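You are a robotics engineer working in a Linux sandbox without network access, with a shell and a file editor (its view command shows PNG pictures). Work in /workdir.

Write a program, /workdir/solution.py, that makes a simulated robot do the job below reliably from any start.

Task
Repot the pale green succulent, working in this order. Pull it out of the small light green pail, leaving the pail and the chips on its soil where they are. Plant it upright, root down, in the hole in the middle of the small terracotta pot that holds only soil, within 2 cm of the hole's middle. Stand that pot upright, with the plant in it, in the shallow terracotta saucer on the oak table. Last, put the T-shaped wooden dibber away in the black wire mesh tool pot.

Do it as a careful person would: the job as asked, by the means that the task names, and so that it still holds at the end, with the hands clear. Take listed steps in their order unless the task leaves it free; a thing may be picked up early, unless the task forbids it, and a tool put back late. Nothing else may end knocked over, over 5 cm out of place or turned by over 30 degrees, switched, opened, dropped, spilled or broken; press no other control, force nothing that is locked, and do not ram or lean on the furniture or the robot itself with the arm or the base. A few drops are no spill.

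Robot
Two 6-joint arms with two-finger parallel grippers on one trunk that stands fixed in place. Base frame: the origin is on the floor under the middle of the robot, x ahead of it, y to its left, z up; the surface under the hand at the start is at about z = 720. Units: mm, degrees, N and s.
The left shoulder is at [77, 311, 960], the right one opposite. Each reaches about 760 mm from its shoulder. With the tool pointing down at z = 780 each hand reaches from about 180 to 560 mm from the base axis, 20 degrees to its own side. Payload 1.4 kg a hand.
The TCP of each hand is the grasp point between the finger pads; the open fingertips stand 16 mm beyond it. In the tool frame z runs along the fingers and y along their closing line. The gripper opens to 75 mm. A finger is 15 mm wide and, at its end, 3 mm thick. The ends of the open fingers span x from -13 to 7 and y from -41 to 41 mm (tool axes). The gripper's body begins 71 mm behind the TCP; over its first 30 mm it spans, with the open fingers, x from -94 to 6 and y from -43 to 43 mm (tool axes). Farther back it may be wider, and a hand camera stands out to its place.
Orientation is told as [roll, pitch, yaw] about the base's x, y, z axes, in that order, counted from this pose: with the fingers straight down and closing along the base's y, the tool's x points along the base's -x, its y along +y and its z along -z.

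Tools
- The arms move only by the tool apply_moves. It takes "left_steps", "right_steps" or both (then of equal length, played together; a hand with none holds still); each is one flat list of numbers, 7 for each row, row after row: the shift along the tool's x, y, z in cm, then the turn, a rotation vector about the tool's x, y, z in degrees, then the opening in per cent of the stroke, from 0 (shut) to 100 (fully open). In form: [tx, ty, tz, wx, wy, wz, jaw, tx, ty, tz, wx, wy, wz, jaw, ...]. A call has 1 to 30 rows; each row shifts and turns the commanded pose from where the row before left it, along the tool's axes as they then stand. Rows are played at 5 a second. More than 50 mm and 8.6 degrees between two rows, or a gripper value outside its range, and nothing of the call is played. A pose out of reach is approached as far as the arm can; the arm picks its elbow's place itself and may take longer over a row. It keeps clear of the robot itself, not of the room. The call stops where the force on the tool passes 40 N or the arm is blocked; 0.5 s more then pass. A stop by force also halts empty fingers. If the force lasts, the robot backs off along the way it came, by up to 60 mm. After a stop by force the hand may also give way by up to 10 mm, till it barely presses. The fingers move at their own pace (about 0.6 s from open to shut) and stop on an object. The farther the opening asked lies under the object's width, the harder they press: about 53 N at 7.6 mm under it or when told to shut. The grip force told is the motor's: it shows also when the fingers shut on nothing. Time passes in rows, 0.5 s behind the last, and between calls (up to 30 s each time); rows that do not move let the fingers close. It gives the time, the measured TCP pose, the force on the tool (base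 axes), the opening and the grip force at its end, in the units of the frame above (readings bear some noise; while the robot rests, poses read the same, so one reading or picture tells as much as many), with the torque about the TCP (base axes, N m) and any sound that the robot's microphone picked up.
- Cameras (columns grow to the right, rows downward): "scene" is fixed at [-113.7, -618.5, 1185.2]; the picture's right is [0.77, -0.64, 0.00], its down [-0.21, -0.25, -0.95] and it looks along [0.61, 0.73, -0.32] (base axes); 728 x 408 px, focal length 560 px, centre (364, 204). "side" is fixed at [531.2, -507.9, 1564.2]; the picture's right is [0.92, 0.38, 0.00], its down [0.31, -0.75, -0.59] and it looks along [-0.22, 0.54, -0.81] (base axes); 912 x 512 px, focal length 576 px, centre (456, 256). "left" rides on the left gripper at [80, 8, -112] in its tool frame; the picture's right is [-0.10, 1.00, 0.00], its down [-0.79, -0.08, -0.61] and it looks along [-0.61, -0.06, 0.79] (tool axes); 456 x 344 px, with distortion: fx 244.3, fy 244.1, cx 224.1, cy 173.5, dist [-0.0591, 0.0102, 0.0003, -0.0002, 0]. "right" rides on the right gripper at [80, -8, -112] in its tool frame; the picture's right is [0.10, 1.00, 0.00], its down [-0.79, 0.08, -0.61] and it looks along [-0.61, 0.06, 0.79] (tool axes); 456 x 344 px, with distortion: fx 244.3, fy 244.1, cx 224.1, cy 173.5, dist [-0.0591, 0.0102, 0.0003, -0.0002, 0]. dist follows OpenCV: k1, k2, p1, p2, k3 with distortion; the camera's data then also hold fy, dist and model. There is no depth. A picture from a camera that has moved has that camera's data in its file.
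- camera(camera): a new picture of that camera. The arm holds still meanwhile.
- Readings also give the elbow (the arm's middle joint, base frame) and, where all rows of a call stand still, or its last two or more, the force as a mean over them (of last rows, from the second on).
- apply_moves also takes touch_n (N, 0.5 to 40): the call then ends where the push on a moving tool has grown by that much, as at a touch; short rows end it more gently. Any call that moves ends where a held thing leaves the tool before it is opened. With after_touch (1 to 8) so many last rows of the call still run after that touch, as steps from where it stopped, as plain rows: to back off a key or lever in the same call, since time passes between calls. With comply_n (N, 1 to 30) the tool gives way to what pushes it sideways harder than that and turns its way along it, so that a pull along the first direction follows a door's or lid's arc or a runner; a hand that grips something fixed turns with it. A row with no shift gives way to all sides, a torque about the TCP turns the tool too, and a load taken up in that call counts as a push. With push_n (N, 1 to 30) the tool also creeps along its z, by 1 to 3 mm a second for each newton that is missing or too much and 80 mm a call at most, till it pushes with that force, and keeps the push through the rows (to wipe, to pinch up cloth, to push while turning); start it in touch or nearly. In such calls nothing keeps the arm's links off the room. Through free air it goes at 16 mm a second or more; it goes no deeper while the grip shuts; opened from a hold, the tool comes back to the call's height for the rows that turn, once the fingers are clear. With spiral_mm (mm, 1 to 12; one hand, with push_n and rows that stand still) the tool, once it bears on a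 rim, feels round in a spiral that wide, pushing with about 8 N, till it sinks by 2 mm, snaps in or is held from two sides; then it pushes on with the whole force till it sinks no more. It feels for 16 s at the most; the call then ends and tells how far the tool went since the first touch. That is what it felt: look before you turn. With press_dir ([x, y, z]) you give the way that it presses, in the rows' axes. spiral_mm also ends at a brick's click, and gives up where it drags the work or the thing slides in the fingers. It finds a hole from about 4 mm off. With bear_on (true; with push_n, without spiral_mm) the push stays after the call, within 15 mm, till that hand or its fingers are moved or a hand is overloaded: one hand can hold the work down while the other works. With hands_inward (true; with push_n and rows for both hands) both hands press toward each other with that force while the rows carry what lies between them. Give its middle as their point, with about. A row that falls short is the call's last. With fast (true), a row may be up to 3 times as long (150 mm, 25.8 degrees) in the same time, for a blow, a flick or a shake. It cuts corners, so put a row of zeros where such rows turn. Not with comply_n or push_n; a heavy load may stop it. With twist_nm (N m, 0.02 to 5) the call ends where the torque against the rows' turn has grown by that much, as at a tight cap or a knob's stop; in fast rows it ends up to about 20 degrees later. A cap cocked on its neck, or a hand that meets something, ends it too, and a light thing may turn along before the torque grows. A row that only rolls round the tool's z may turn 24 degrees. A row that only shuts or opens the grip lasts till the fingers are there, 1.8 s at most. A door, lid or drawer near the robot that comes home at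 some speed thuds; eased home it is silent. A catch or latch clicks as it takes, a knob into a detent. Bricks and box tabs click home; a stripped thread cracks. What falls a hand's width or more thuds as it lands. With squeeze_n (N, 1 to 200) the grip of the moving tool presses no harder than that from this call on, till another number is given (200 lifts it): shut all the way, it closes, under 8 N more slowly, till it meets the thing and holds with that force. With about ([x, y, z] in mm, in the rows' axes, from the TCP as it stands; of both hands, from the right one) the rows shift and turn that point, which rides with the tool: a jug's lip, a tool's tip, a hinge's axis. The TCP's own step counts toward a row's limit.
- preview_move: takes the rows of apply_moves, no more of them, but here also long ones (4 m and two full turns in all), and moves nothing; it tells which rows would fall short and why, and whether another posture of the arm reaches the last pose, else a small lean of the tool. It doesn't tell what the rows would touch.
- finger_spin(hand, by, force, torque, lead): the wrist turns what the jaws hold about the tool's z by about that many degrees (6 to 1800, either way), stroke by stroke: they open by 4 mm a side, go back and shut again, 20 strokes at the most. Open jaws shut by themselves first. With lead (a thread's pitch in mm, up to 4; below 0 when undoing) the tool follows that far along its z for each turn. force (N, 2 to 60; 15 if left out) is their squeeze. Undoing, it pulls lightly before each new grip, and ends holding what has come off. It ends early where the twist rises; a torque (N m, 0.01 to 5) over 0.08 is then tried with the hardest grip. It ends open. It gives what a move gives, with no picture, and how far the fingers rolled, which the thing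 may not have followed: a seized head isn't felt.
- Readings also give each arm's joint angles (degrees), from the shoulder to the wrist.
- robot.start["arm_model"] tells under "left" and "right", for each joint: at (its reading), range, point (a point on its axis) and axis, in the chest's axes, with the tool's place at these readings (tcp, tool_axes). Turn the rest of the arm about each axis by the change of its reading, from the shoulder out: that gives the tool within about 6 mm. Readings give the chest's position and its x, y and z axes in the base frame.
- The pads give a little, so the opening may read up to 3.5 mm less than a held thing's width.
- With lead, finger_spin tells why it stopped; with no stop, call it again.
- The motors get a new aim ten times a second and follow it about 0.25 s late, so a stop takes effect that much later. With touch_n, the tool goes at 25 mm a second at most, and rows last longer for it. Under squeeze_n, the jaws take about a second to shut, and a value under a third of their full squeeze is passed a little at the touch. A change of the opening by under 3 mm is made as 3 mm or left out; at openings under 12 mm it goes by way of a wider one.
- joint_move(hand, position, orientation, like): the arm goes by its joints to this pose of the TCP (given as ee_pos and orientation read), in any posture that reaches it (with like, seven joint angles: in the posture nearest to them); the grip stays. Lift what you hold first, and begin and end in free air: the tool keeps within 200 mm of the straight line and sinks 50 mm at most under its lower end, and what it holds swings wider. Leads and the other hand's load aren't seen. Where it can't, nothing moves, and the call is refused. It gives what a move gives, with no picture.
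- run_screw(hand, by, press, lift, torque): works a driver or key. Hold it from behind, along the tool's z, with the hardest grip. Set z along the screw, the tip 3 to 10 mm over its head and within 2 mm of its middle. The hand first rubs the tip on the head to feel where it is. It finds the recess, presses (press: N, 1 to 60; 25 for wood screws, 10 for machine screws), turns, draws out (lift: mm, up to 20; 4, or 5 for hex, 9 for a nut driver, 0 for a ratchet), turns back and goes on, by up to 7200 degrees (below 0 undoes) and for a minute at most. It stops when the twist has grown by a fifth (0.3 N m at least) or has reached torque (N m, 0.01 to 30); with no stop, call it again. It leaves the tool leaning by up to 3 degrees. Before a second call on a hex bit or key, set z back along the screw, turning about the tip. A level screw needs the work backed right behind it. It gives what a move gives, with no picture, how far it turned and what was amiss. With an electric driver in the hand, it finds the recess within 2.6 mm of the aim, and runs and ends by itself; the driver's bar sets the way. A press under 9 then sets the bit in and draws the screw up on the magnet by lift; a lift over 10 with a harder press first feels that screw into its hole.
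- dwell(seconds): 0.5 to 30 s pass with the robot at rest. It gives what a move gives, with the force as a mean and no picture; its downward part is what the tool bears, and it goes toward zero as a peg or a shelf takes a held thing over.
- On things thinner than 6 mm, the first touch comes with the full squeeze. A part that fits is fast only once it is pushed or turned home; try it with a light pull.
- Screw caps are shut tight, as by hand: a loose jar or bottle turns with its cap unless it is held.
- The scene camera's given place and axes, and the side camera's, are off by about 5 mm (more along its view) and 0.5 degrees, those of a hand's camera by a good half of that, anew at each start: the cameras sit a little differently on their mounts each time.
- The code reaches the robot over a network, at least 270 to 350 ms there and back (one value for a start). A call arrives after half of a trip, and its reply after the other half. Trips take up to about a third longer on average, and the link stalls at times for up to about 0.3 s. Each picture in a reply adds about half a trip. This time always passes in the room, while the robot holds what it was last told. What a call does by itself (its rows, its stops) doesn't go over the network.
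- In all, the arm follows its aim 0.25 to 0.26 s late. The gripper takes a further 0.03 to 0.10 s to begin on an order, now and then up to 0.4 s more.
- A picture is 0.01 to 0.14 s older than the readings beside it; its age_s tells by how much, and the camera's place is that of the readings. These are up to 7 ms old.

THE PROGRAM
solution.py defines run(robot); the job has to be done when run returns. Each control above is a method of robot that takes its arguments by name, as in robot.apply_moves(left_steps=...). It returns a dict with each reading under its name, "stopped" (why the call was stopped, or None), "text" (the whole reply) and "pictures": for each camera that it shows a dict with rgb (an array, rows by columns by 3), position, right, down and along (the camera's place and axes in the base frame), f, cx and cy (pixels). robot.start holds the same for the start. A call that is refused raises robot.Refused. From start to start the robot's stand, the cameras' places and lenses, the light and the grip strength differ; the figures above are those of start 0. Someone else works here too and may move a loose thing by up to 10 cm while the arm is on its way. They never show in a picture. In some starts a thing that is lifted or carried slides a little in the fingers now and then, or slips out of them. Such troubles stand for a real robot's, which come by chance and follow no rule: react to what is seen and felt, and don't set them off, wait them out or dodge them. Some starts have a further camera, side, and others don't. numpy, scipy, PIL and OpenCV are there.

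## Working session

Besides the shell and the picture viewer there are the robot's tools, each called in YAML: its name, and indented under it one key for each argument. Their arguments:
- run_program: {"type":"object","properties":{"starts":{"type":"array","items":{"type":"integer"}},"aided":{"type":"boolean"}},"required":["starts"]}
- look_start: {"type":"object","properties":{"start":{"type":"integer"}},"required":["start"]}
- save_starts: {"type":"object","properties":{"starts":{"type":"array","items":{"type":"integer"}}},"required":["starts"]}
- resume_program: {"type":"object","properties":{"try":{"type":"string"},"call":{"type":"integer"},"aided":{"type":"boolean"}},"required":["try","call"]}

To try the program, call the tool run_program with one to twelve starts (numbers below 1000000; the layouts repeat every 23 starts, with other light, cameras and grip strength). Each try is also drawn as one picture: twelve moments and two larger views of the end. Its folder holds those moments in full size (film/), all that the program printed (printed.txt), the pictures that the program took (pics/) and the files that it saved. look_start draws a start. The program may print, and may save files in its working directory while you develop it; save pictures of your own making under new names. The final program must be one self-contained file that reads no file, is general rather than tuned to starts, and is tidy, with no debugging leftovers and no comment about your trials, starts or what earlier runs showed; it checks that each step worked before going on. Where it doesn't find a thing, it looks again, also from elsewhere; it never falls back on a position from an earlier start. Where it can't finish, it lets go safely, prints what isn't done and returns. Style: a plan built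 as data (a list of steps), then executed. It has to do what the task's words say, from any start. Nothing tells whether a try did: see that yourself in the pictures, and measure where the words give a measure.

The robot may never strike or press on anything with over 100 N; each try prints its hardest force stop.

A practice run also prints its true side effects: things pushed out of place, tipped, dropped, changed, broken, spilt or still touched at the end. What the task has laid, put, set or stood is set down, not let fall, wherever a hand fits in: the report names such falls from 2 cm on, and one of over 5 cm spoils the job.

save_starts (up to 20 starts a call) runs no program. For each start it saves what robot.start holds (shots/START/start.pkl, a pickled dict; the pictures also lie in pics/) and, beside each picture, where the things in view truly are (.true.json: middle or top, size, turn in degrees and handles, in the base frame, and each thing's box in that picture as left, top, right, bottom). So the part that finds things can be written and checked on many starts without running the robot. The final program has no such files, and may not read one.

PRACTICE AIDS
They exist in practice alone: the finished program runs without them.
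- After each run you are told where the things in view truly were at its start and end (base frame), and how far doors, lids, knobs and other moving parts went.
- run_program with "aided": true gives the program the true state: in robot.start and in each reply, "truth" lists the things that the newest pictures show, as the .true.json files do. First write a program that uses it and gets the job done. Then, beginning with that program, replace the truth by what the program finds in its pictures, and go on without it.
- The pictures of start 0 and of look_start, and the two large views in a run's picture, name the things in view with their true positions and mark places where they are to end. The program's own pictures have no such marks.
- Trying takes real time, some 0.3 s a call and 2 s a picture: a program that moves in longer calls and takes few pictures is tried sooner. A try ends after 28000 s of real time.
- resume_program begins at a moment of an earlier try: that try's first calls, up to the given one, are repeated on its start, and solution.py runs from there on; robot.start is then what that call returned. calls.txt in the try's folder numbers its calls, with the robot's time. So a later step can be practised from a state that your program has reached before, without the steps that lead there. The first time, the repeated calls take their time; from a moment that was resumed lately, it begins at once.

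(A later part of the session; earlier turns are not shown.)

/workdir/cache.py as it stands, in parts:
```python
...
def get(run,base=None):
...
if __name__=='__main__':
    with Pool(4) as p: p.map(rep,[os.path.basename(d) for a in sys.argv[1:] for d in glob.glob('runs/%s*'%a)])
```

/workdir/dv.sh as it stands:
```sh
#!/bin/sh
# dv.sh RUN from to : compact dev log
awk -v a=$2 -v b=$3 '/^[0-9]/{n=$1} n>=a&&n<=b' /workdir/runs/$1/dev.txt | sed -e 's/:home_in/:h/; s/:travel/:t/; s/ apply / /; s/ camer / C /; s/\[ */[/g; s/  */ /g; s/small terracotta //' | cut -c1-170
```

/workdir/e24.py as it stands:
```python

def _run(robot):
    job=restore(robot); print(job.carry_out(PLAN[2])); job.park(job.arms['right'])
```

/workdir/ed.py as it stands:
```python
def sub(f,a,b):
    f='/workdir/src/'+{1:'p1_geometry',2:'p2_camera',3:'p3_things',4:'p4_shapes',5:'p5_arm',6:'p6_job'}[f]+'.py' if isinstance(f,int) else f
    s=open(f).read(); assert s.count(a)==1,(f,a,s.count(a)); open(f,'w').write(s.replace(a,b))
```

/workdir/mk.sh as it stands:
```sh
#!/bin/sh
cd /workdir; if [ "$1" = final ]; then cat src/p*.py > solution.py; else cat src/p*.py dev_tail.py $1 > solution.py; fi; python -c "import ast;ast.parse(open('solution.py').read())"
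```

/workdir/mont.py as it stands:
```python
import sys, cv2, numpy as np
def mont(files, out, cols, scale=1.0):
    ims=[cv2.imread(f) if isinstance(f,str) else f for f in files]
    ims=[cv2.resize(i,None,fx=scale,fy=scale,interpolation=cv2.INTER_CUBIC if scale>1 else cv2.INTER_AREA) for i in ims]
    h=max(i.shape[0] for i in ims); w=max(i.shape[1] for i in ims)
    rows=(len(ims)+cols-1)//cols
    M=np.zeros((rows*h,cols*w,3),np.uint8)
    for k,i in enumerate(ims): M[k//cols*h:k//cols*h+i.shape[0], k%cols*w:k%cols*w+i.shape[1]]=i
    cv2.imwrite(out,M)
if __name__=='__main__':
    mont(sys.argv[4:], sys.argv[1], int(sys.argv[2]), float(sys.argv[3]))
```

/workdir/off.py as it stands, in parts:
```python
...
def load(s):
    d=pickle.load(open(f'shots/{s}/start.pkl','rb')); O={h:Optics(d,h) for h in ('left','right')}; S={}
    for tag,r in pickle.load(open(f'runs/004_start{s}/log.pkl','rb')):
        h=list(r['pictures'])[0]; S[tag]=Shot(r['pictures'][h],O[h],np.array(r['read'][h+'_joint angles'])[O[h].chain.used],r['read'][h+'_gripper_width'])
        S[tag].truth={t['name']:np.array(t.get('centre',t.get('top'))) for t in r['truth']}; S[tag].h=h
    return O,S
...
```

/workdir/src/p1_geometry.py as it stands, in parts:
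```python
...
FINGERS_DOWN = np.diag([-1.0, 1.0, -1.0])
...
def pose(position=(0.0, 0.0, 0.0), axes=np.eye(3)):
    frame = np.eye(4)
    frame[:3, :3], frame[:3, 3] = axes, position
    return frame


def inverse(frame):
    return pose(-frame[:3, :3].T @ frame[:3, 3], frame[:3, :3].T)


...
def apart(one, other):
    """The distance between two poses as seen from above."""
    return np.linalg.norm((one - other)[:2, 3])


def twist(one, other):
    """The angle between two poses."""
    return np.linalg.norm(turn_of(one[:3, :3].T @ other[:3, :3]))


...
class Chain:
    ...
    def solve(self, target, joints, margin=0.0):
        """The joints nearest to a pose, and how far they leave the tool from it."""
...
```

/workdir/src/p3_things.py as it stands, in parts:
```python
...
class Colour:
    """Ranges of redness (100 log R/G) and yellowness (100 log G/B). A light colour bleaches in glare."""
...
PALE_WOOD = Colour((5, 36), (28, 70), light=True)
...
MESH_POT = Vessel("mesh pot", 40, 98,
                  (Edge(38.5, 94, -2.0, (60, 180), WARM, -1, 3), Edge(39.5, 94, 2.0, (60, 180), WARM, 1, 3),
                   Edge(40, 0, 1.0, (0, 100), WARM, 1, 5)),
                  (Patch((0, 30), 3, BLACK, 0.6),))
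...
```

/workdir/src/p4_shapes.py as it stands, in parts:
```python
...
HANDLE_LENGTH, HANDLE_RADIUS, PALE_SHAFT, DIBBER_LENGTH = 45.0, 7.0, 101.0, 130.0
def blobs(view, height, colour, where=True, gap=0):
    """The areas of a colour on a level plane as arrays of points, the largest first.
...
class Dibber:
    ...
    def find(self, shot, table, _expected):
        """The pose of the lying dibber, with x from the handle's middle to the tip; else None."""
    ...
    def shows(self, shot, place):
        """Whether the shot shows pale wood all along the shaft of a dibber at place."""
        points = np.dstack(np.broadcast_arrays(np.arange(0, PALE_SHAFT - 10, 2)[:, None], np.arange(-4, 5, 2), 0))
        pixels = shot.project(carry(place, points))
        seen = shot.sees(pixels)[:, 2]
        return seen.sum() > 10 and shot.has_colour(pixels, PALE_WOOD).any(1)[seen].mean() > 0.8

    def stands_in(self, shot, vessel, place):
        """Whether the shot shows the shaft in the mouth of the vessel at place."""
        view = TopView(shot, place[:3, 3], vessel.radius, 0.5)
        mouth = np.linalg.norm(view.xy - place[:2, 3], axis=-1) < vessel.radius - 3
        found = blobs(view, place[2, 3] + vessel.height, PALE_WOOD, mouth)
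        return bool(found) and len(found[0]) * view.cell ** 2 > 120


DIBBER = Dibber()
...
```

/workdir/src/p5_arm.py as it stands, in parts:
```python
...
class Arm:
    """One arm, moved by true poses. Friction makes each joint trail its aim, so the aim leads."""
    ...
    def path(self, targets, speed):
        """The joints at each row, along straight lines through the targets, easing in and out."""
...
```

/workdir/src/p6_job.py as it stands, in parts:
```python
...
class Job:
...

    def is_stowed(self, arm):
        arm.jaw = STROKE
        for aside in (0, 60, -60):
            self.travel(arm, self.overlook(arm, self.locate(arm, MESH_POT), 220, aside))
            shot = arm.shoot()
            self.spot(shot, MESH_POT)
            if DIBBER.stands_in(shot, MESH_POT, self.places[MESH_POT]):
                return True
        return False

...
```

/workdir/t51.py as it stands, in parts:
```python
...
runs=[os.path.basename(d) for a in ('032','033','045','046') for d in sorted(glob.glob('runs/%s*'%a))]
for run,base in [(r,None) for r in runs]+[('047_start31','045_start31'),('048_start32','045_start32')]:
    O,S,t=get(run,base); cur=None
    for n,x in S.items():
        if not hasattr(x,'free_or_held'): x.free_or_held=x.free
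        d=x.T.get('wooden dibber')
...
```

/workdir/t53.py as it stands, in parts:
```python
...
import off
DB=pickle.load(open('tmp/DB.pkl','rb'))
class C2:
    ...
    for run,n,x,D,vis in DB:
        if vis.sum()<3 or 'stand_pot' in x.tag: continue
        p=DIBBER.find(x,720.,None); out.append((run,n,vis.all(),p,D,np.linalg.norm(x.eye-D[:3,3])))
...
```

```bash
cd /workdir
python - <<'E'
from ed import sub
sub(1,"from dataclasses import dataclass","from dataclasses import dataclass, replace")
sub(3,'''    """Ranges of redness (100 log R/G) and yellowness (100 log G/B). A light colour bleaches in glare."""
    redness: tuple
    yellowness: tuple
    light: bool = False
''','''    """Ranges of redness (100 log R/G) and yellowness (100 log G/B)."""
    redness: tuple
    yellowness: tuple
    light: bool = False  # a light colour bleaches in glare
    tint: float = -np.inf  # the least by which the yellowness exceeds the redness
''')
sub(3,'''        glare = self.light * np.clip((rgb[..., 1] - 160) / 70, 0, 1)
        (red_low, red_high), (yellow_low, yellow_high) = self.redness, self.yellowness
        return ((red - green > red_low - glare * max(red_low + 12, 0)) & (red - green < red_high)
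                & (green - blue > yellow_low - glare * (yellow_low - 8)) & (green - blue < yellow_high))
''','''        redness, yellowness = red - green, green - blue
        glare = self.light * np.clip((rgb[..., 1] - 160) / 70, 0, 1)
        (red_low, red_high), (yellow_low, yellow_high) = self.redness, self.yellowness
        return ((redness > red_low - glare * max(red_low + 12, 0)) & (redness < red_high)
                & (yellowness > yellow_low - glare * (yellow_low - 8)) & (yellowness < yellow_high)
                & (yellowness - redness > self.tint))
''')
sub(3,"PALE_WOOD = Colour((5, 36), (28, 70), light=True)","PALE_WOOD = Colour((-6, 36), (18, 70), light=True, tint=4)")
sub(4,'''        for points in blobs(view, table + HANDLE_RADIUS, PALE_WOOD, gap=6):
''','''        colours = (replace(PALE_WOOD, tint=PALE_WOOD.tint + more) for more in (0, 3, -3, 6, -6))
        for points in (each for colour in colours for each in blobs(view, table + HANDLE_RADIUS, colour, gap=6)):
''')
E
cat > t54.py <<'E'
from cache import *
import off
DB=pickle.load(open('tmp/DB.pkl','rb'))
miss=[];wrong=0
for run,n,x,D,vis in DB:
    if vis.sum()<3 or 'stand_pot' in x.tag: continue
    p=DIBBER.find(x,720.,None)
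    if vis.all() and p is None: miss.append((run,n))
    wrong+=p is not None and (apart(p,D)>15 or twist(p,D)>8)
print(miss,wrong)
runs=[os.path.basename(d) for a in ('032','033','045','046') for d in sorted(glob.glob('runs/%s*'%a))]
for run,base in [(r,None) for r in runs]+[('047_start31','045_start31')]:
    O,S,t=get(run,base); last=None; o=[]; mesh=None
    for n,x in S.items():
        if not hasattr(x,'free_or_held'): x.free_or_held=x.free
        if x.tag=='take_dibber:home_in:shoot': last=DIBBER.find(x,720.,None)
        if x.tag=='take_dibber:shoot' and last is not None: o.append(('shows',bool(DIBBER.shows(x,last)),[bool(DIBBER.shows(x,last@pose([0,dy,0]))) for dy in (-15,15)]))
        if x.tag.startswith('stow_dibber:home') or x.tag.startswith('is_stowed'):
            m=MESH_POT.find(x,720.,mesh); mesh=mesh if m is None else m
            if mesh is not None: o.append((x.tag[:4],DIBBER.stands_in(x,MESH_POT,mesh)))
    print(run,o)
E
time python t54.py
```

```text
[('033_start0', 98), ('046_start36', 103)] 0
032_start0 [('shows', True, [False, False]), ('shows', True, [False, False]), ('stow', False), ('is_s', True)]
032_start12 []
032_start13 []
032_start14 [('shows', True, [False, False]), ('shows', True, [False, False]), ('stow', False), ('is_s', True)]
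032_start3 []
032_start6 [('shows', False, [False, False])]
032_start7 [('shows', True, [False, False]), ('stow', False), ('is_s', True)]
032_start9 []
033_start0 [('shows', True, [False, False]), ('stow', False), ('is_s', True)]
033_start12 [('shows', True, [False, False]), ('stow', False), ('is_s', True)]
033_start13 [('shows', True, [False, False]), ('stow', False), ('is_s', True)]
033_start14 [('shows', True, [False, False]), ('stow', False), ('is_s', True)]
033_start15 []
033_start16 [('shows', True, [False, False]), ('stow', False), ('is_s', True)]
033_start17 [('shows', True, [False, False]), ('stow', False), ('is_s', True)]
033_start3 [('shows', True, [False, False]), ('stow', False), ('is_s', True)]
033_start6 [('shows', True, [False, False]), ('stow', False), ('is_s', True)]
033_start9 [('shows', True, [False, False]), ('stow', False), ('is_s', True)]
045_start23 [('shows', True, [False, False]), ('stow', False), ('is_s', True)]
045_start24 [('shows', True, [False, False]), ('stow', False), ('is_s', True)]
045_start25 [('shows', True, [False, False]), ('stow', False), ('is_s', True)]
045_start26 [('shows', True, [False, False]), ('stow', False), ('is_s', True)]
045_start27 [('shows', True, [False, False]), ('stow', False), ('is_s', True)]
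045_start28 [('shows', True, [False, False]), ('stow', False), ('is_s', True)]
045_start29 [('shows', True, [False, False]), ('stow', False), ('is_s', True)]
045_start30 [('shows', True, [False, False]), ('stow', False), ('is_s', True)]
045_start31 [('shows', False, [False, False])]
045_start32 [('shows', False, [False, False])]
046_start31 [('shows', True, [False, False]), ('stow', False), ('is_s', True)]
046_start32 [('shows', True, [False, False]), ('stow', False), ('is_s', True)]
046_start33 [('shows', True, [False, False]), ('stow', False), ('is_s', True)]
046_start34 [('shows', True, [False, False]), ('stow', False), ('is_s', True)]
046_start35 [('shows', True, [False, False]), ('stow', False), ('is_s', True)]
046_start36 [('shows', True, [False, False]), ('stow', False), ('is_s', True)]
046_start37 [('shows', True, [False, False]), ('stow', False), ('is_s', True)]
046_start38 [('shows', True, [False, False]), ('stow', False), ('is_s', True)]
047_start31 [('shows', True, [False, False]), ('stow', True), ('is_s', True)]
real	0m43.994s
user	0m42.368s
sys	0m4.240s
```

```bash
cd /workdir && python st.py 045_start32 118 >/dev/null; ./mk.sh "tmp/state.py e24.py"
```

```text
(no output)
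```

resume_program:
  try: "045_start32"
  call: 118
  aided: true

```text
start 32: the program crashed; ended at 308 s after 34 calls; force stops 0; side effects: none; picture: runs/049_start32/film.png
truly, at the start (base frame, mm): green pail middle [550.0, 200.0, 752.0], turned -90.0 degrees; pale green succulent middle [547.0, 200.0, 773.0], turned -90.0 degrees; planting hole in the small terracotta pot top [400.0, 0.0, 749.0], turned -90.0 degrees; small terracotta pot middle [400.0, 0.0, 753.0], turned -90.0 degrees; plant saucer middle [340.0, -160.0, 734.0], turned -90.0 degrees; wooden dibber middle [480.0, -127.0, 726.0], turned -90.0 degrees; wire mesh tool pot middle [570.0, -200.0, 769.0], turned -90.0 degrees; white planted pot middle [527.0, 108.0, 784.0], turned -90.0 degrees; round terracotta planter middle [623.0, 17.0, 795.0], turned -90.0 degrees
truly, at the end (base frame, mm): green pail middle [550.0, 199.0, 752.0], turned -90.0 degrees; pale green succulent middle [333.0, -165.0, 788.0], turned -172.0 degrees; planting hole in the small terracotta pot top [334.0, -161.0, 757.0], turned -105.0 degrees; small terracotta pot middle [334.0, -161.0, 761.0], turned -105.0 degrees; plant saucer middle [340.0, -160.0, 734.0], turned -90.0 degrees; wooden dibber middle [576.0, -203.0, 781.0], turned -78.0 degrees; wire mesh tool pot middle [570.0, -200.0, 769.0], turned -90.0 degrees; dry leaf middle [639.0, -110.0, 722.0], turned -54.0 degrees; dry leaf middle [681.0, -231.0, 722.0], turned 56.0 degrees; blue-grey succulent middle [751.0, -158.0, 781.0], turned -90.0 degrees; leaf brush middle [495.0, -360.0, 725.0], turned -87.0 degrees; bare-root green succulent middle [547.0, -399.0, 727.0], turned -85.0 degrees; blue glazed pot middle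 [750.0, -160.0, 753.0], turned -90.0 degrees; round terracotta planter middle [623.0, 17.0, 795.0], turned -90.0 degrees; bare-root red-tipped succulent middle [641.0, -418.0, 729.0], turned 59.0 degrees; water beaker middle [755.0, -335.0, 767.0], turned 60.0 degrees
True
Traceback (most recent call last):
  File "solution.py", line 1428, in run
    try: _run(robot)
         ~~~~^^^^^^^
  File "solution.py", line 1441, in _run
    job=restore(robot); print(job.carry_out(PLAN[2])); job.park(job.arms['right'])
                                                       ~~~~~~~~^^^^^^^^^^^^^^^^^^^
  File "solution.py", line 1141, in park
    self.travel(arm, arm.facing(np.array(PARKING[arm.side], float)))
    ~~~~~~~~~~~^^^^^^^^^^^^^^^^^^^^^^^^^^^^^^^^^^^^^^^^^^^^^^^^^^^^^
  File "solution.py", line 1083, in travel
    arm.move(*arm.crossing(*high), target)
    ~~~~~~~~^^^^^^^^^^^^^^^^^^^^^^^^^^^^^^
  File "solution.py", line 907, in move
    for joints in self.path(targets, speed):
                  ~~~~~~~~~^^^^^^^^^^^^^^^^
  File "solution.py", line 893, in path
    raise Trouble(f"the {self.side} arm can't reach {after[:3, 3].round()}")
<run_path>.Trouble: the right arm can't reach [ 566. -203.  923.]
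```

```bash
cd /workdir && ./dv.sh 049_start32 0 40; python - <<'E'
import pickle,numpy as np
LOG,st=pickle.load(open('/workdir/runs/049_start32/log.pkl','rb'))
for n,tag,name,k,r in LOG[-6:]:
    if 'right_joint angles' in r: print(n,tag,r['right_joint angles'],r['right_ee_pos'],r['right_orientation'])
print(st['arm_model']['right']['range'])
E
```

```text
 choose 13 room 20
1 take_dibber:h:t:move r t242 [459. -150.5 897.5] w74.6 f[-6 -2 -1]
2 take_dibber:h:t:move r t246 [496.5 -120.3 843.4] w74.6 f[0 0 2]
3 take_dibber:h:shoot C r pail(550,199,752,0,-90.0) plant(333,-165,788,0,-172.0) pot(334,-161,761,0,-105.0) sau(340,-160,734,0,-90.0) dib(498,-79,726,1,-87.0) mesh(570,-2
 spot dibber [498.4 -143.7 727.8]
4 take_dibber:set_jaw r t248 [496.3 -120.7 840.6] w25.0 f[1 0 1]
5 take_dibber:move r t251 [494.7 -126.3 782.8] w25.0 f[0 0 2]
 glide to [494.5 -125.4 744.8]
6 take_dibber:_g r t252 [494.4 -124.2 774.7] w25.0 f[1 0 2]
7 take_dibber:_g r t254 [494. -125.7 765. ] w25.0 f[-1 0 2]
8 take_dibber:_g r t256 [493.5 -124.3 762.7] w25.0 f[-2 -1 4]
9 take_dibber:_g r t257 [493.3 -126.2 759.3] w25.0 f[-2 1 2]
10 take_dibber:_g r t259 [492.5 -126.2 754.3] w25.0 f[-2 -1 2]
11 take_dibber:_g r t260 [492.9 -126.5 751.5] w25.0 f[-6 -1 2]
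12 take_dibber:_g r t262 [493.7 -126.1 747.8] w25.0 f[-2 0 2]
13 take_dibber:_g r t263 [493.5 -126. 745. ] w25.0 f[-4 -2 2]
14 take_dibber:shoot C r
 shows True
15 take_dibber:lower r t265 [493.9 -126. 741.8] w25.0 f[-2 -1 3]
16 take_dibber:lower r t267 [494.8 -125.2 740.3] w25.0 f[-2 -1 2]
17 take_dibber:lower r t268 [496.2 -124.9 738.5] w25.0 f[-1 0 2]
18 take_dibber:lower r t270 [496.5 -124.4 738.2] w25.0 f[1 0 4]
19 take_dibber:grip r t272 [496.4 -124.3 737.1] w8.3 f[-2 -2 4]
20 take_dibber:grip r t273 [496.5 -124.3 737. ] w8.3 f[-2 -1 3]
21 take_dibber:shift r t275 [497.2 -123.9 776. ] w8.3 f[0 0 -3]
22 stow_dibber:h:t:move r t281 [522.8 -150. 922. ] w8.3 f[-7 -2 -2]
23 stow_dibber:h:shoot C r dib(557,-136,900,21,-162.0)
 spot mesh pot [571.1 -200.7 720.8]
 choose 8 room 65
24 stow_dibber:move r t289 [580.5 -229.9 948.7] w8.3 f[3 2 -1]
25 stow_dibber:move r t293 [574.2 -207.7 837.8] w8.3 f[0 0 2]
26 stow_dibber:shoot C r dib(578,-202,795,69,-74.0)
27 stow_dibber:release r t295 [573.8 -208.3 836.3] w25.2 f[1 0 1]
28 stow_dibber:move r t297 [549.7 -181.1 867.3] w25.2 f[1 0 -2]
29 is_stowed:t:move r t304 [573.6 -199.8 922.8] w74.6 f[4 1 0]
30 is_stowed:shoot C r dib(576,-203,781,56,-78.0)
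31 is_stowed:shoot r t306 [573.6 -199.9 922.6] w74.6 f[3 0 0]
32 is_stowed:shoot C r
33 is_stowed:shoot r t307 [573.5 -200. 920.8] w74.6 f[3 1 1]
34 is_stowed:shoot C r
 spot mesh pot None
 stands_in True
 TROUBLE the right arm can't reach [566. -203. 923.]
29 is_stowed:travel:move [10.7, 55.0, 0.0, 31.5, 80.6, 88.4, -0.3] [538.7, -204.9, 942.1] [1.5, -12.9, 11.0]
31 is_stowed:shoot [10.7, 55.0, 0.0, 31.5, 80.6, 88.4, -0.3] [538.7, -205.0, 942.1] [1.5, -12.9, 11.0]
33 is_stowed:shoot [10.7, 55.0, 0.0, 31.5, 80.6, 88.4, -0.3] [538.6, -205.1, 942.0] [1.5, -12.9, 11.0]
[[-148.0, 173.0], [-88.0, 118.0], [0.0, 0.0], [2.0, 175.0], [-88.0, 88.0], [2.0, 178.0], [-118.0, 118.0]]
```

```bash
cd /workdir && cat > t55.py <<'E'
from cache import *
LOG,st=pickle.load(open('runs/049_start32/log.pkl','rb')); O,_,_=get('045_start32'); c=O['right'].chain
R={n:r for n,tag,name,k,r in LOG}
P=lambda r,h='right':pose(r[h+'_ee_pos'],Rotation.from_euler('xyz',r[h+'_orientation'],degrees=True).as_matrix()@FINGERS_DOWN)
q=lambda r,h='right':np.array(r[h+'_joint angles'])[c.used]
print(q(R[28]),q(R[29]),c.solve(P(R[29]),q(R[28])),c.solve(P(R[29]),q(R[29])))
for d in sorted(glob.glob('runs/04[56]*')):
    run=os.path.basename(d); O,_,_=get(run); LOG,st=pickle.load(open(d+'/log.pkl','rb'))
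    for h in O:
        Q=np.array([q(r,h) for *_,r in LOG if h+'_joint angles' in r]); 
        print(run,h[0],'off',O[h].offsets,'min',Q.min(0).round().astype(int),'max',Q.max(0).round().astype(int), sum('out of reach' in r.get('text','') for *_,r in LOG))
E
python t55.py
```

```text
[ 31.6  46.4  85.8  33.3 136.0 -95.2] [ 10.7  55.0  31.5  80.6  88.4  -0.3] (array([ 10.7,  71.5,   2.0,  88.0,  88.4,  -0.3]), np.float64(33.817888390355165)) (array([ 10.7,  55.2,  31.1,  80.8,  88.4,  -0.2]), np.float64(0.0031917197071568712))
045_start23 r off [  0.3  -0.0   0.3   1.1   0.0   0.6] min [ -8  -3  38  -8  70 -36] max [ 42  55 136  86  91  96] 0
045_start23 l off [  0.6   0.6   0.4   3.0   1.6   2.8] min [-34  -6  40  15  88 -40] max [ 47  52 104  84 103  31] 0
045_start24 r off [  0.2   0.3  -0.3  -1.8   0.6  -1.7] min [ -8  -7  58 -10  68 -36] max [ 42  44 149  86  92  89] 0
045_start24 l off [  0.5   0.3   0.4   4.9   1.0   3.1] min [-28  -6  39  15  89 -40] max [ 53  53 105  82 106  39] 0
045_start25 r off [ -0.0  -0.0   0.7   3.3  -0.6  -0.6] min [ -9  -7  60 -18  71 -36] max [ 48  40 149  86  92  97] 0
045_start25 l off [  0.2   0.9   0.4   0.4  -0.4   1.5] min [-34  -3  40  14  90 -40] max [ 47  52 109  88 106  34] 0
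045_start26 r off [ -0.1   0.3   0.1  -1.6  -0.4  -3.7] min [ -8  -2  29  -6  71 -36] max [ 42  59 135  86  91  99] 0
045_start26 l off [ -0.0   1.9  -0.0  -3.5  -0.0  -0.2] min [-34  -1  39  25  89 -40] max [ 47  61 102  88 104  33] 0
045_start27 r off [  0.2   0.3  -0.4  -3.7   1.0   0.1] min [ -8  -6  55  -9  68 -36] max [ 42  45 148  86  92  88] 0
045_start27 l off [  0.2   0.6   0.9   2.9  -0.4   3.0] min [-28  -5  40  16  90 -40] max [ 53  53 105  84 108  38] 0
045_start28 r off [  0.2  -0.4   0.9   3.2  -0.5   2.4] min [ -8  -7  60 -18  71 -36] max [ 49  39 147  86  91  95] 0
045_start28 l off [  0.2   0.6   1.0   0.0  -1.3   2.2] min [-34  -2  40  14  90 -40] max [ 48  52 110  88 107  34] 0
045_start29 r off [  0.5   0.2  -0.0  -1.7   1.8   0.6] min [ -8  -2  35  -5  69 -36] max [ 42  56 134  86  92  95] 0
045_start29 l off [  0.1   1.2   0.4  -2.2  -1.0   1.5] min [-34  -2  40  23  90 -41] max [ 47  61 102  87 106  32] 0
045_start30 r off [  0.5   1.0  -0.2  -1.7   0.8  -1.4] min [ -9  -8  60 -13  68 -36] max [ 42  43 151  86  91  89] 0
045_start30 l off [  0.4   0.4   0.3   3.1   0.0   3.6] min [-29  -4  40  15  90 -40] max [ 52  52 104  86 108  39] 0
045_start31 r off [ -0.1  -0.0   0.3   1.0  -1.4  -0.9] min [ -8  -6  60  11  72 -36] max [ 48  39 146  86  92  98] 0
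045_start31 l off [  0.4   0.8   0.8  -1.7   0.2   0.1] min [-34  -1  40  16  88 -40] max [ 47  52 109  88 105  35] 0
045_start32 r off [  0.6   0.5   0.6   3.3   1.6   0.4] min [ -9  -5  60  13  69 -36] max [ 43  44 138  86  91  95] 0
045_start32 l off [  0.3   1.2   0.6   0.4  -1.1   4.9] min [-34  -4  40  17  90 -41] max [ 47  55 104  88 106  30] 0
046_start31 r off [ -0.1   0.2   0.1   1.2  -1.4  -0.9] min [ -8  -6  60 -15  72 -36] max [ 47  41 147  86  92  98] 0
046_start31 l off [  0.3   0.7   0.3  -1.3   0.2  -0.1] min [-34  -1  40  18  89 -40] max [ 47  52 107  88 105  35] 0
046_start32 r off [  0.4   0.2   0.9   3.4   1.6   0.2] min [ -9  -5  30 -14  69 -36] max [ 43  55 139  86  92  95] 0
046_start32 l off [  0.1   1.2   0.5   0.6  -1.4   4.3] min [-34  -5  40  19  90 -40] max [ 47  54 104  87 106  30] 0
046_start33 r off [  0.3   0.4  -0.1   0.7   0.6  -2.8] min [ -9 -11  61 -16  69 -36] max [ 42  41 152  86  92  91] 0
046_start33 l off [  0.1   1.3   0.3  -2.0  -1.2   1.2] min [-28  -1  40  20  90 -40] max [ 51  52 102  88 109  40] 0
046_start34 r off [ -0.3   0.6   0.9   2.6  -1.7  -4.5] min [ -8  -8  60 -19  72 -36] max [ 48  40 148  86  92 100] 0
046_start34 l off [  0.2   0.9   1.0  -1.8   0.3  -1.6] min [-35  -1  40  17  88 -40] max [ 47  52 108  88 104  36] 0
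046_start35 r off [ -0.0   0.8   0.9   2.8  -1.1  -1.6] min [ -8 -13  60 -20  70 -36] max [ 43  40 153  86  92  90] 0
046_start35 l off [  0.3   1.4   0.2   0.5   0.8   2.2] min [-28  -3  40  18  88 -41] max [ 51  52 104  88 106  39] 0
046_start36 r off [  0.2   0.3   0.3  -1.7  -1.3   1.5] min [ -8  -2  54 -11  71 -36] max [ 46  44 144  87  92  96] 0
046_start36 l off [  0.9   0.4   0.5   3.0   1.7   1.2] min [-34  -5  39  10  88 -40] max [ 47  53 113  85 104  34] 0
046_start37 r off [  0.2   0.5   0.6  -0.2  -0.5   2.5] min [ -8 -10  60 -14  69 -36] max [ 42  41 151  86  91  86] 0
046_start37 l off [  0.4   1.1   0.5   0.7  -0.6   2.4] min [-28  -3  40  18  90 -40] max [ 52  52 104  87 108  41] 0
046_start38 r off [  0.2   0.3  -0.4  -3.3  -0.1  -4.9] min [ -8  -2  50  -9  71 -36] max [ 45  45 144  87  91 102] 0
046_start38 l off [  0.6   0.5   0.3   3.6   0.5   2.5] min [-34  -5  40  12  89 -41] max [ 48  52 111  84 105  33] 0
```

```bash
cd /workdir && python - <<'E'
from ed import sub
sub(5,'''        self.joints = self.chain.solve(pose(reply[f"{self.side}_ee_pos"], axes @ FINGERS_DOWN), self.joints)[0]
''','''        roughly = np.array(reply[f"{self.side}_joint angles"])[self.chain.used]
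        self.joints = self.chain.solve(pose(reply[f"{self.side}_ee_pos"], axes @ FINGERS_DOWN), roughly)[0]
''')
sub(5,'''        self.joints = self.chain.home
''','')
E
cat > t56.py <<'E'
from cache import *
import collections
C=collections.defaultdict(list)
for d in sorted(glob.glob('runs/04[56]*')):
    run=os.path.basename(d); O,_,_=get(run); LOG,st=pickle.load(open(d+'/log.pkl','rb'))
    for n,tag,name,k,r in LOG:
        if name=='apply_moves':
            h='left' if 'left_steps' in k else 'right'; q=r[h+'_joint angles'][4]
            if q>82: C[(h,tag)].append((q,O[h].offsets[3],run[-2:],n))
for k,v in C.items(): print(k,len(v),[(a,round(b,1),c,n) for a,b,c,n in sorted(v)[-6:]])
E
python t56.py | sed 's/np.float64//g'
```

```text
('right', 'survey:move') 54 [(86.3, (1.2), '31', 12), (86.4, (2.8), '35', 12), (86.5, (-1.7), '30', 12), (86.5, (1.0), '31', 12), (86.6, (-3.3), '38', 12), (86.6, (-1.7), '36', 12)]
('left', 'survey:move') 19 [(87.6, (0.4), '32', 22), (87.6, (0.5), '35', 22), (87.7, (-3.5), '26', 22), (87.7, (-2.0), '33', 22), (87.7, (-1.7), '31', 22), (87.9, (-1.8), '34', 22)]
('right', 'stow_dibber:home_in:travel:move') 3 [(82.6, (-1.7), '29', 123), (84.4, (-1.6), '26', 137), (85.1, (-1.6), '26', 136)]
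('right', 'is_stowed:travel:move') 2 [(82.4, (-1.7), '29', 131), (85.7, (-1.6), '26', 144)]
('right', 'park:travel:move') 2 [(82.6, (-3.3), '38', 135), (83.3, (-3.7), '27', 136)]
```

```bash
cd /workdir && cat > t56.py <<'E'
from cache import *
for d in sorted(glob.glob('runs/04[56]*')):
    run=os.path.basename(d); O,_,_=get(run); LOG,st=pickle.load(open(d+'/log.pkl','rb'))
    o=[r[('left' if 'left_steps' in k else 'right')+'_joint angles'][4] for n,tag,name,k,r in LOG if tag=='survey:move']
    print(run,np.array([O[h].offsets[3] for h in ('right','left')]),np.array(o),st['chest position'],st['arm_model']['left']['point'][0])
E
python t56.py
```

```text
045_start23 [  1.1   3.0] [ 70.6  67.7  83.2  82.7  52.0  86.1  80.1  70.8  72.2  81.7  84.5  56.7  64.2] [0.1, -0.1, 959.8] [60.0, 300.0, -40.9]
045_start24 [ -1.8   4.9] [ 71.3  67.4  82.9  83.4  51.6  86.1  80.2  71.0  72.2  81.6  81.8  56.9  64.0] [0.1, -0.1, 960.1] [60.0, 300.0, -40.9]
045_start25 [  3.3   0.4] [ 70.7  67.1  83.2  82.8  52.2  85.9  80.5  70.8  72.1  81.2  87.5  56.6  64.0] [-0.0, 0.0, 960.1] [60.0, 300.0, -40.9]
045_start26 [ -1.6  -3.5] [ 70.9  67.5  83.1  83.4  51.9  86.0  80.0  70.6  72.4  81.4  87.7  56.8  63.6] [-0.0, -0.0, 960.0] [60.0, 300.0, -40.9]
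045_start27 [ -3.7   2.9] [ 70.8  67.7  83.3  83.2  52.1  86.3  80.2  70.5  72.2  82.0  84.0  57.3  63.3] [-0.1, 0.1, 960.1] [60.0, 300.0, -40.9]
045_start28 [  3.2   0.0] [ 70.7  67.9  83.5  82.5  51.7  85.6  80.2  70.5  72.0  82.2  87.5  56.7  64.0] [0.0, 0.1, 960.1] [60.0, 300.0, -40.9]
045_start29 [ -1.7  -2.2] [ 71.0  67.5  83.0  83.3  51.8  86.1  80.1  71.0  72.2  81.5  87.4  57.1  64.0] [0.1, -0.0, 960.1] [60.0, 300.0, -40.9]
045_start30 [ -1.7   3.1] [ 71.1  67.6  83.1  83.2  51.7  86.5  80.1  71.1  72.4  82.0  85.9  56.6  63.7] [-0.0, 0.0, 960.0] [60.0, 300.0, -40.9]
045_start31 [  1.0  -1.7] [ 70.9  67.4  83.2  83.1  51.8  86.5  79.7  70.7  72.2  81.7  87.7  56.9  64.0] [-0.1, 0.0, 959.9] [60.0, 300.0, -40.9]
045_start32 [  3.3   0.4] [ 71.1  67.7  83.6  82.6  51.5  85.7  80.1  70.5  72.0  82.3  87.6  56.9  63.6] [-0.2, -0.1, 960.1] [60.0, 300.0, -40.9]
046_start31 [  1.2  -1.3] [ 70.5  67.8  83.3  82.4  51.8  86.3  79.9  70.9  72.0  81.1  87.6  56.8  64.0] [-0.1, 0.0, 959.9] [60.0, 300.0, -40.9]
046_start32 [  3.4   0.6] [ 71.0  67.8  84.0  83.0  50.9  85.7  80.3  70.6  71.9  81.9  87.2  56.9  63.8] [-0.2, -0.1, 960.1] [60.0, 300.0, -40.9]
046_start33 [  0.7  -2.0] [ 71.0  67.8  83.2  82.7  51.9  86.0  80.1  71.0  72.1  81.5  87.7  57.0  63.9] [0.1, -0.1, 960.1] [60.0, 300.0, -40.9]
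046_start34 [  2.6  -1.8] [ 71.0  67.1  83.3  83.3  51.8  86.2  80.1  70.9  71.8  81.9  87.9  57.0  64.0] [0.1, -0.0, 960.0] [60.0, 300.0, -40.9]
046_start35 [  2.8   0.5] [ 70.9  67.4  82.7  83.3  51.9  86.4  80.2  71.1  71.8  81.2  87.6  56.7  63.5] [-0.1, 0.1, 960.2] [60.0, 300.0, -40.9]
046_start36 [ -1.7   3.0] [ 71.1  67.7  82.9  83.1  51.7  86.6  79.7  71.3  72.3  81.7  84.8  56.9  63.5] [-0.2, -0.1, 959.9] [60.0, 300.0, -40.9]
046_start37 [ -0.2   0.7] [ 70.7  67.8  83.2  83.1  51.8  86.2  80.0  70.5  72.1  81.2  87.4  56.8  63.8] [0.0, -0.0, 959.9] [60.0, 300.0, -40.9]
046_start38 [ -3.3   3.6] [ 70.9  67.1  82.9  83.4  52.0  86.6  80.2  70.5  72.2  81.2  83.5  56.7  63.8] [0.1, 0.0, 960.0] [60.0, 300.0, -40.9]
```

```bash
cd /workdir && python - <<'E'
from ed import sub
sub(1,'''    def solve(self, target, joints, margin=0.0):
        """The joints nearest to a pose, and how far they leave the tool from it."""
        low, high = self.limits[:, 0] + margin, self.limits[:, 1] - margin
''','''    def solve(self, target, joints, margins=(0.0, 0.0)):
        """The joints nearest to a pose, and how far they leave the tool from it."""
        low, high = self.limits[:, 0] + margins[0], self.limits[:, 1] - margins[1]
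''')
sub(2,'''        joints, miss = self.chain.solve(inverse(self.foot) @ target, near + self.offsets, margin)
''','''        """The readings that put the tool truly at a pose, and how far they leave it from there."""
        margins = margin + np.maximum([self.offsets, -self.offsets], 0)
        joints, miss = self.chain.solve(inverse(self.foot) @ target, near + self.offsets, margins)
''')
sub(6,"((400, -200, 980), 0, 0, 0)","((400, -200, 980), 2, 0, 0)")
sub(6,"((400, -100, 960), 0, -40, 75)","((400, -100, 960), 2, -40, 75)")
sub(6,"((390, -150, 940), -10, -60, 75)","((390, -150, 940), -5, -60, 75)")
sub(6,"((380, 0, 930), 0, 30, 75)","((380, 0, 930), 7, 30, 75)")
E
time python ks.py mid far right > tmp/ks.txt; grep -c ok tmp/ks.txt; grep -v ' ok ' tmp/ks.txt; awk '$4=="ok"' tmp/ks.txt | sort -k7 -n | head -8
```

```text
105
mid
far
right
0 0 10 ok 3(12) 0(62) -7 mesh pot/stow wall 9 lim 8
0 0 10 ok 3(12) 0(65) -7 mesh pot/stow wall 9 lim 10
0 0 10 ok 3(12) 0(65) -7 mesh pot/stow wall 9 lim 8
60 120 -10 ok 4(12) 0(28) -7 mesh pot/stow wall 9 lim 4
60 120 -10 ok 4(12) 0(29) -7 mesh pot/stow wall 9 lim 8
60 60 -10 ok 3(15) 0(62) -7 mesh pot/stow wall 9 lim 8
60 60 -10 ok 3(15) 0(65) -7 mesh pot/stow wall 9 lim 3
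90 120 -10 ok 4(10) 0(29) -7 mesh pot/stow wall 9 lim 5
real	0m39.388s
user	0m39.559s
sys	0m0.028s
```

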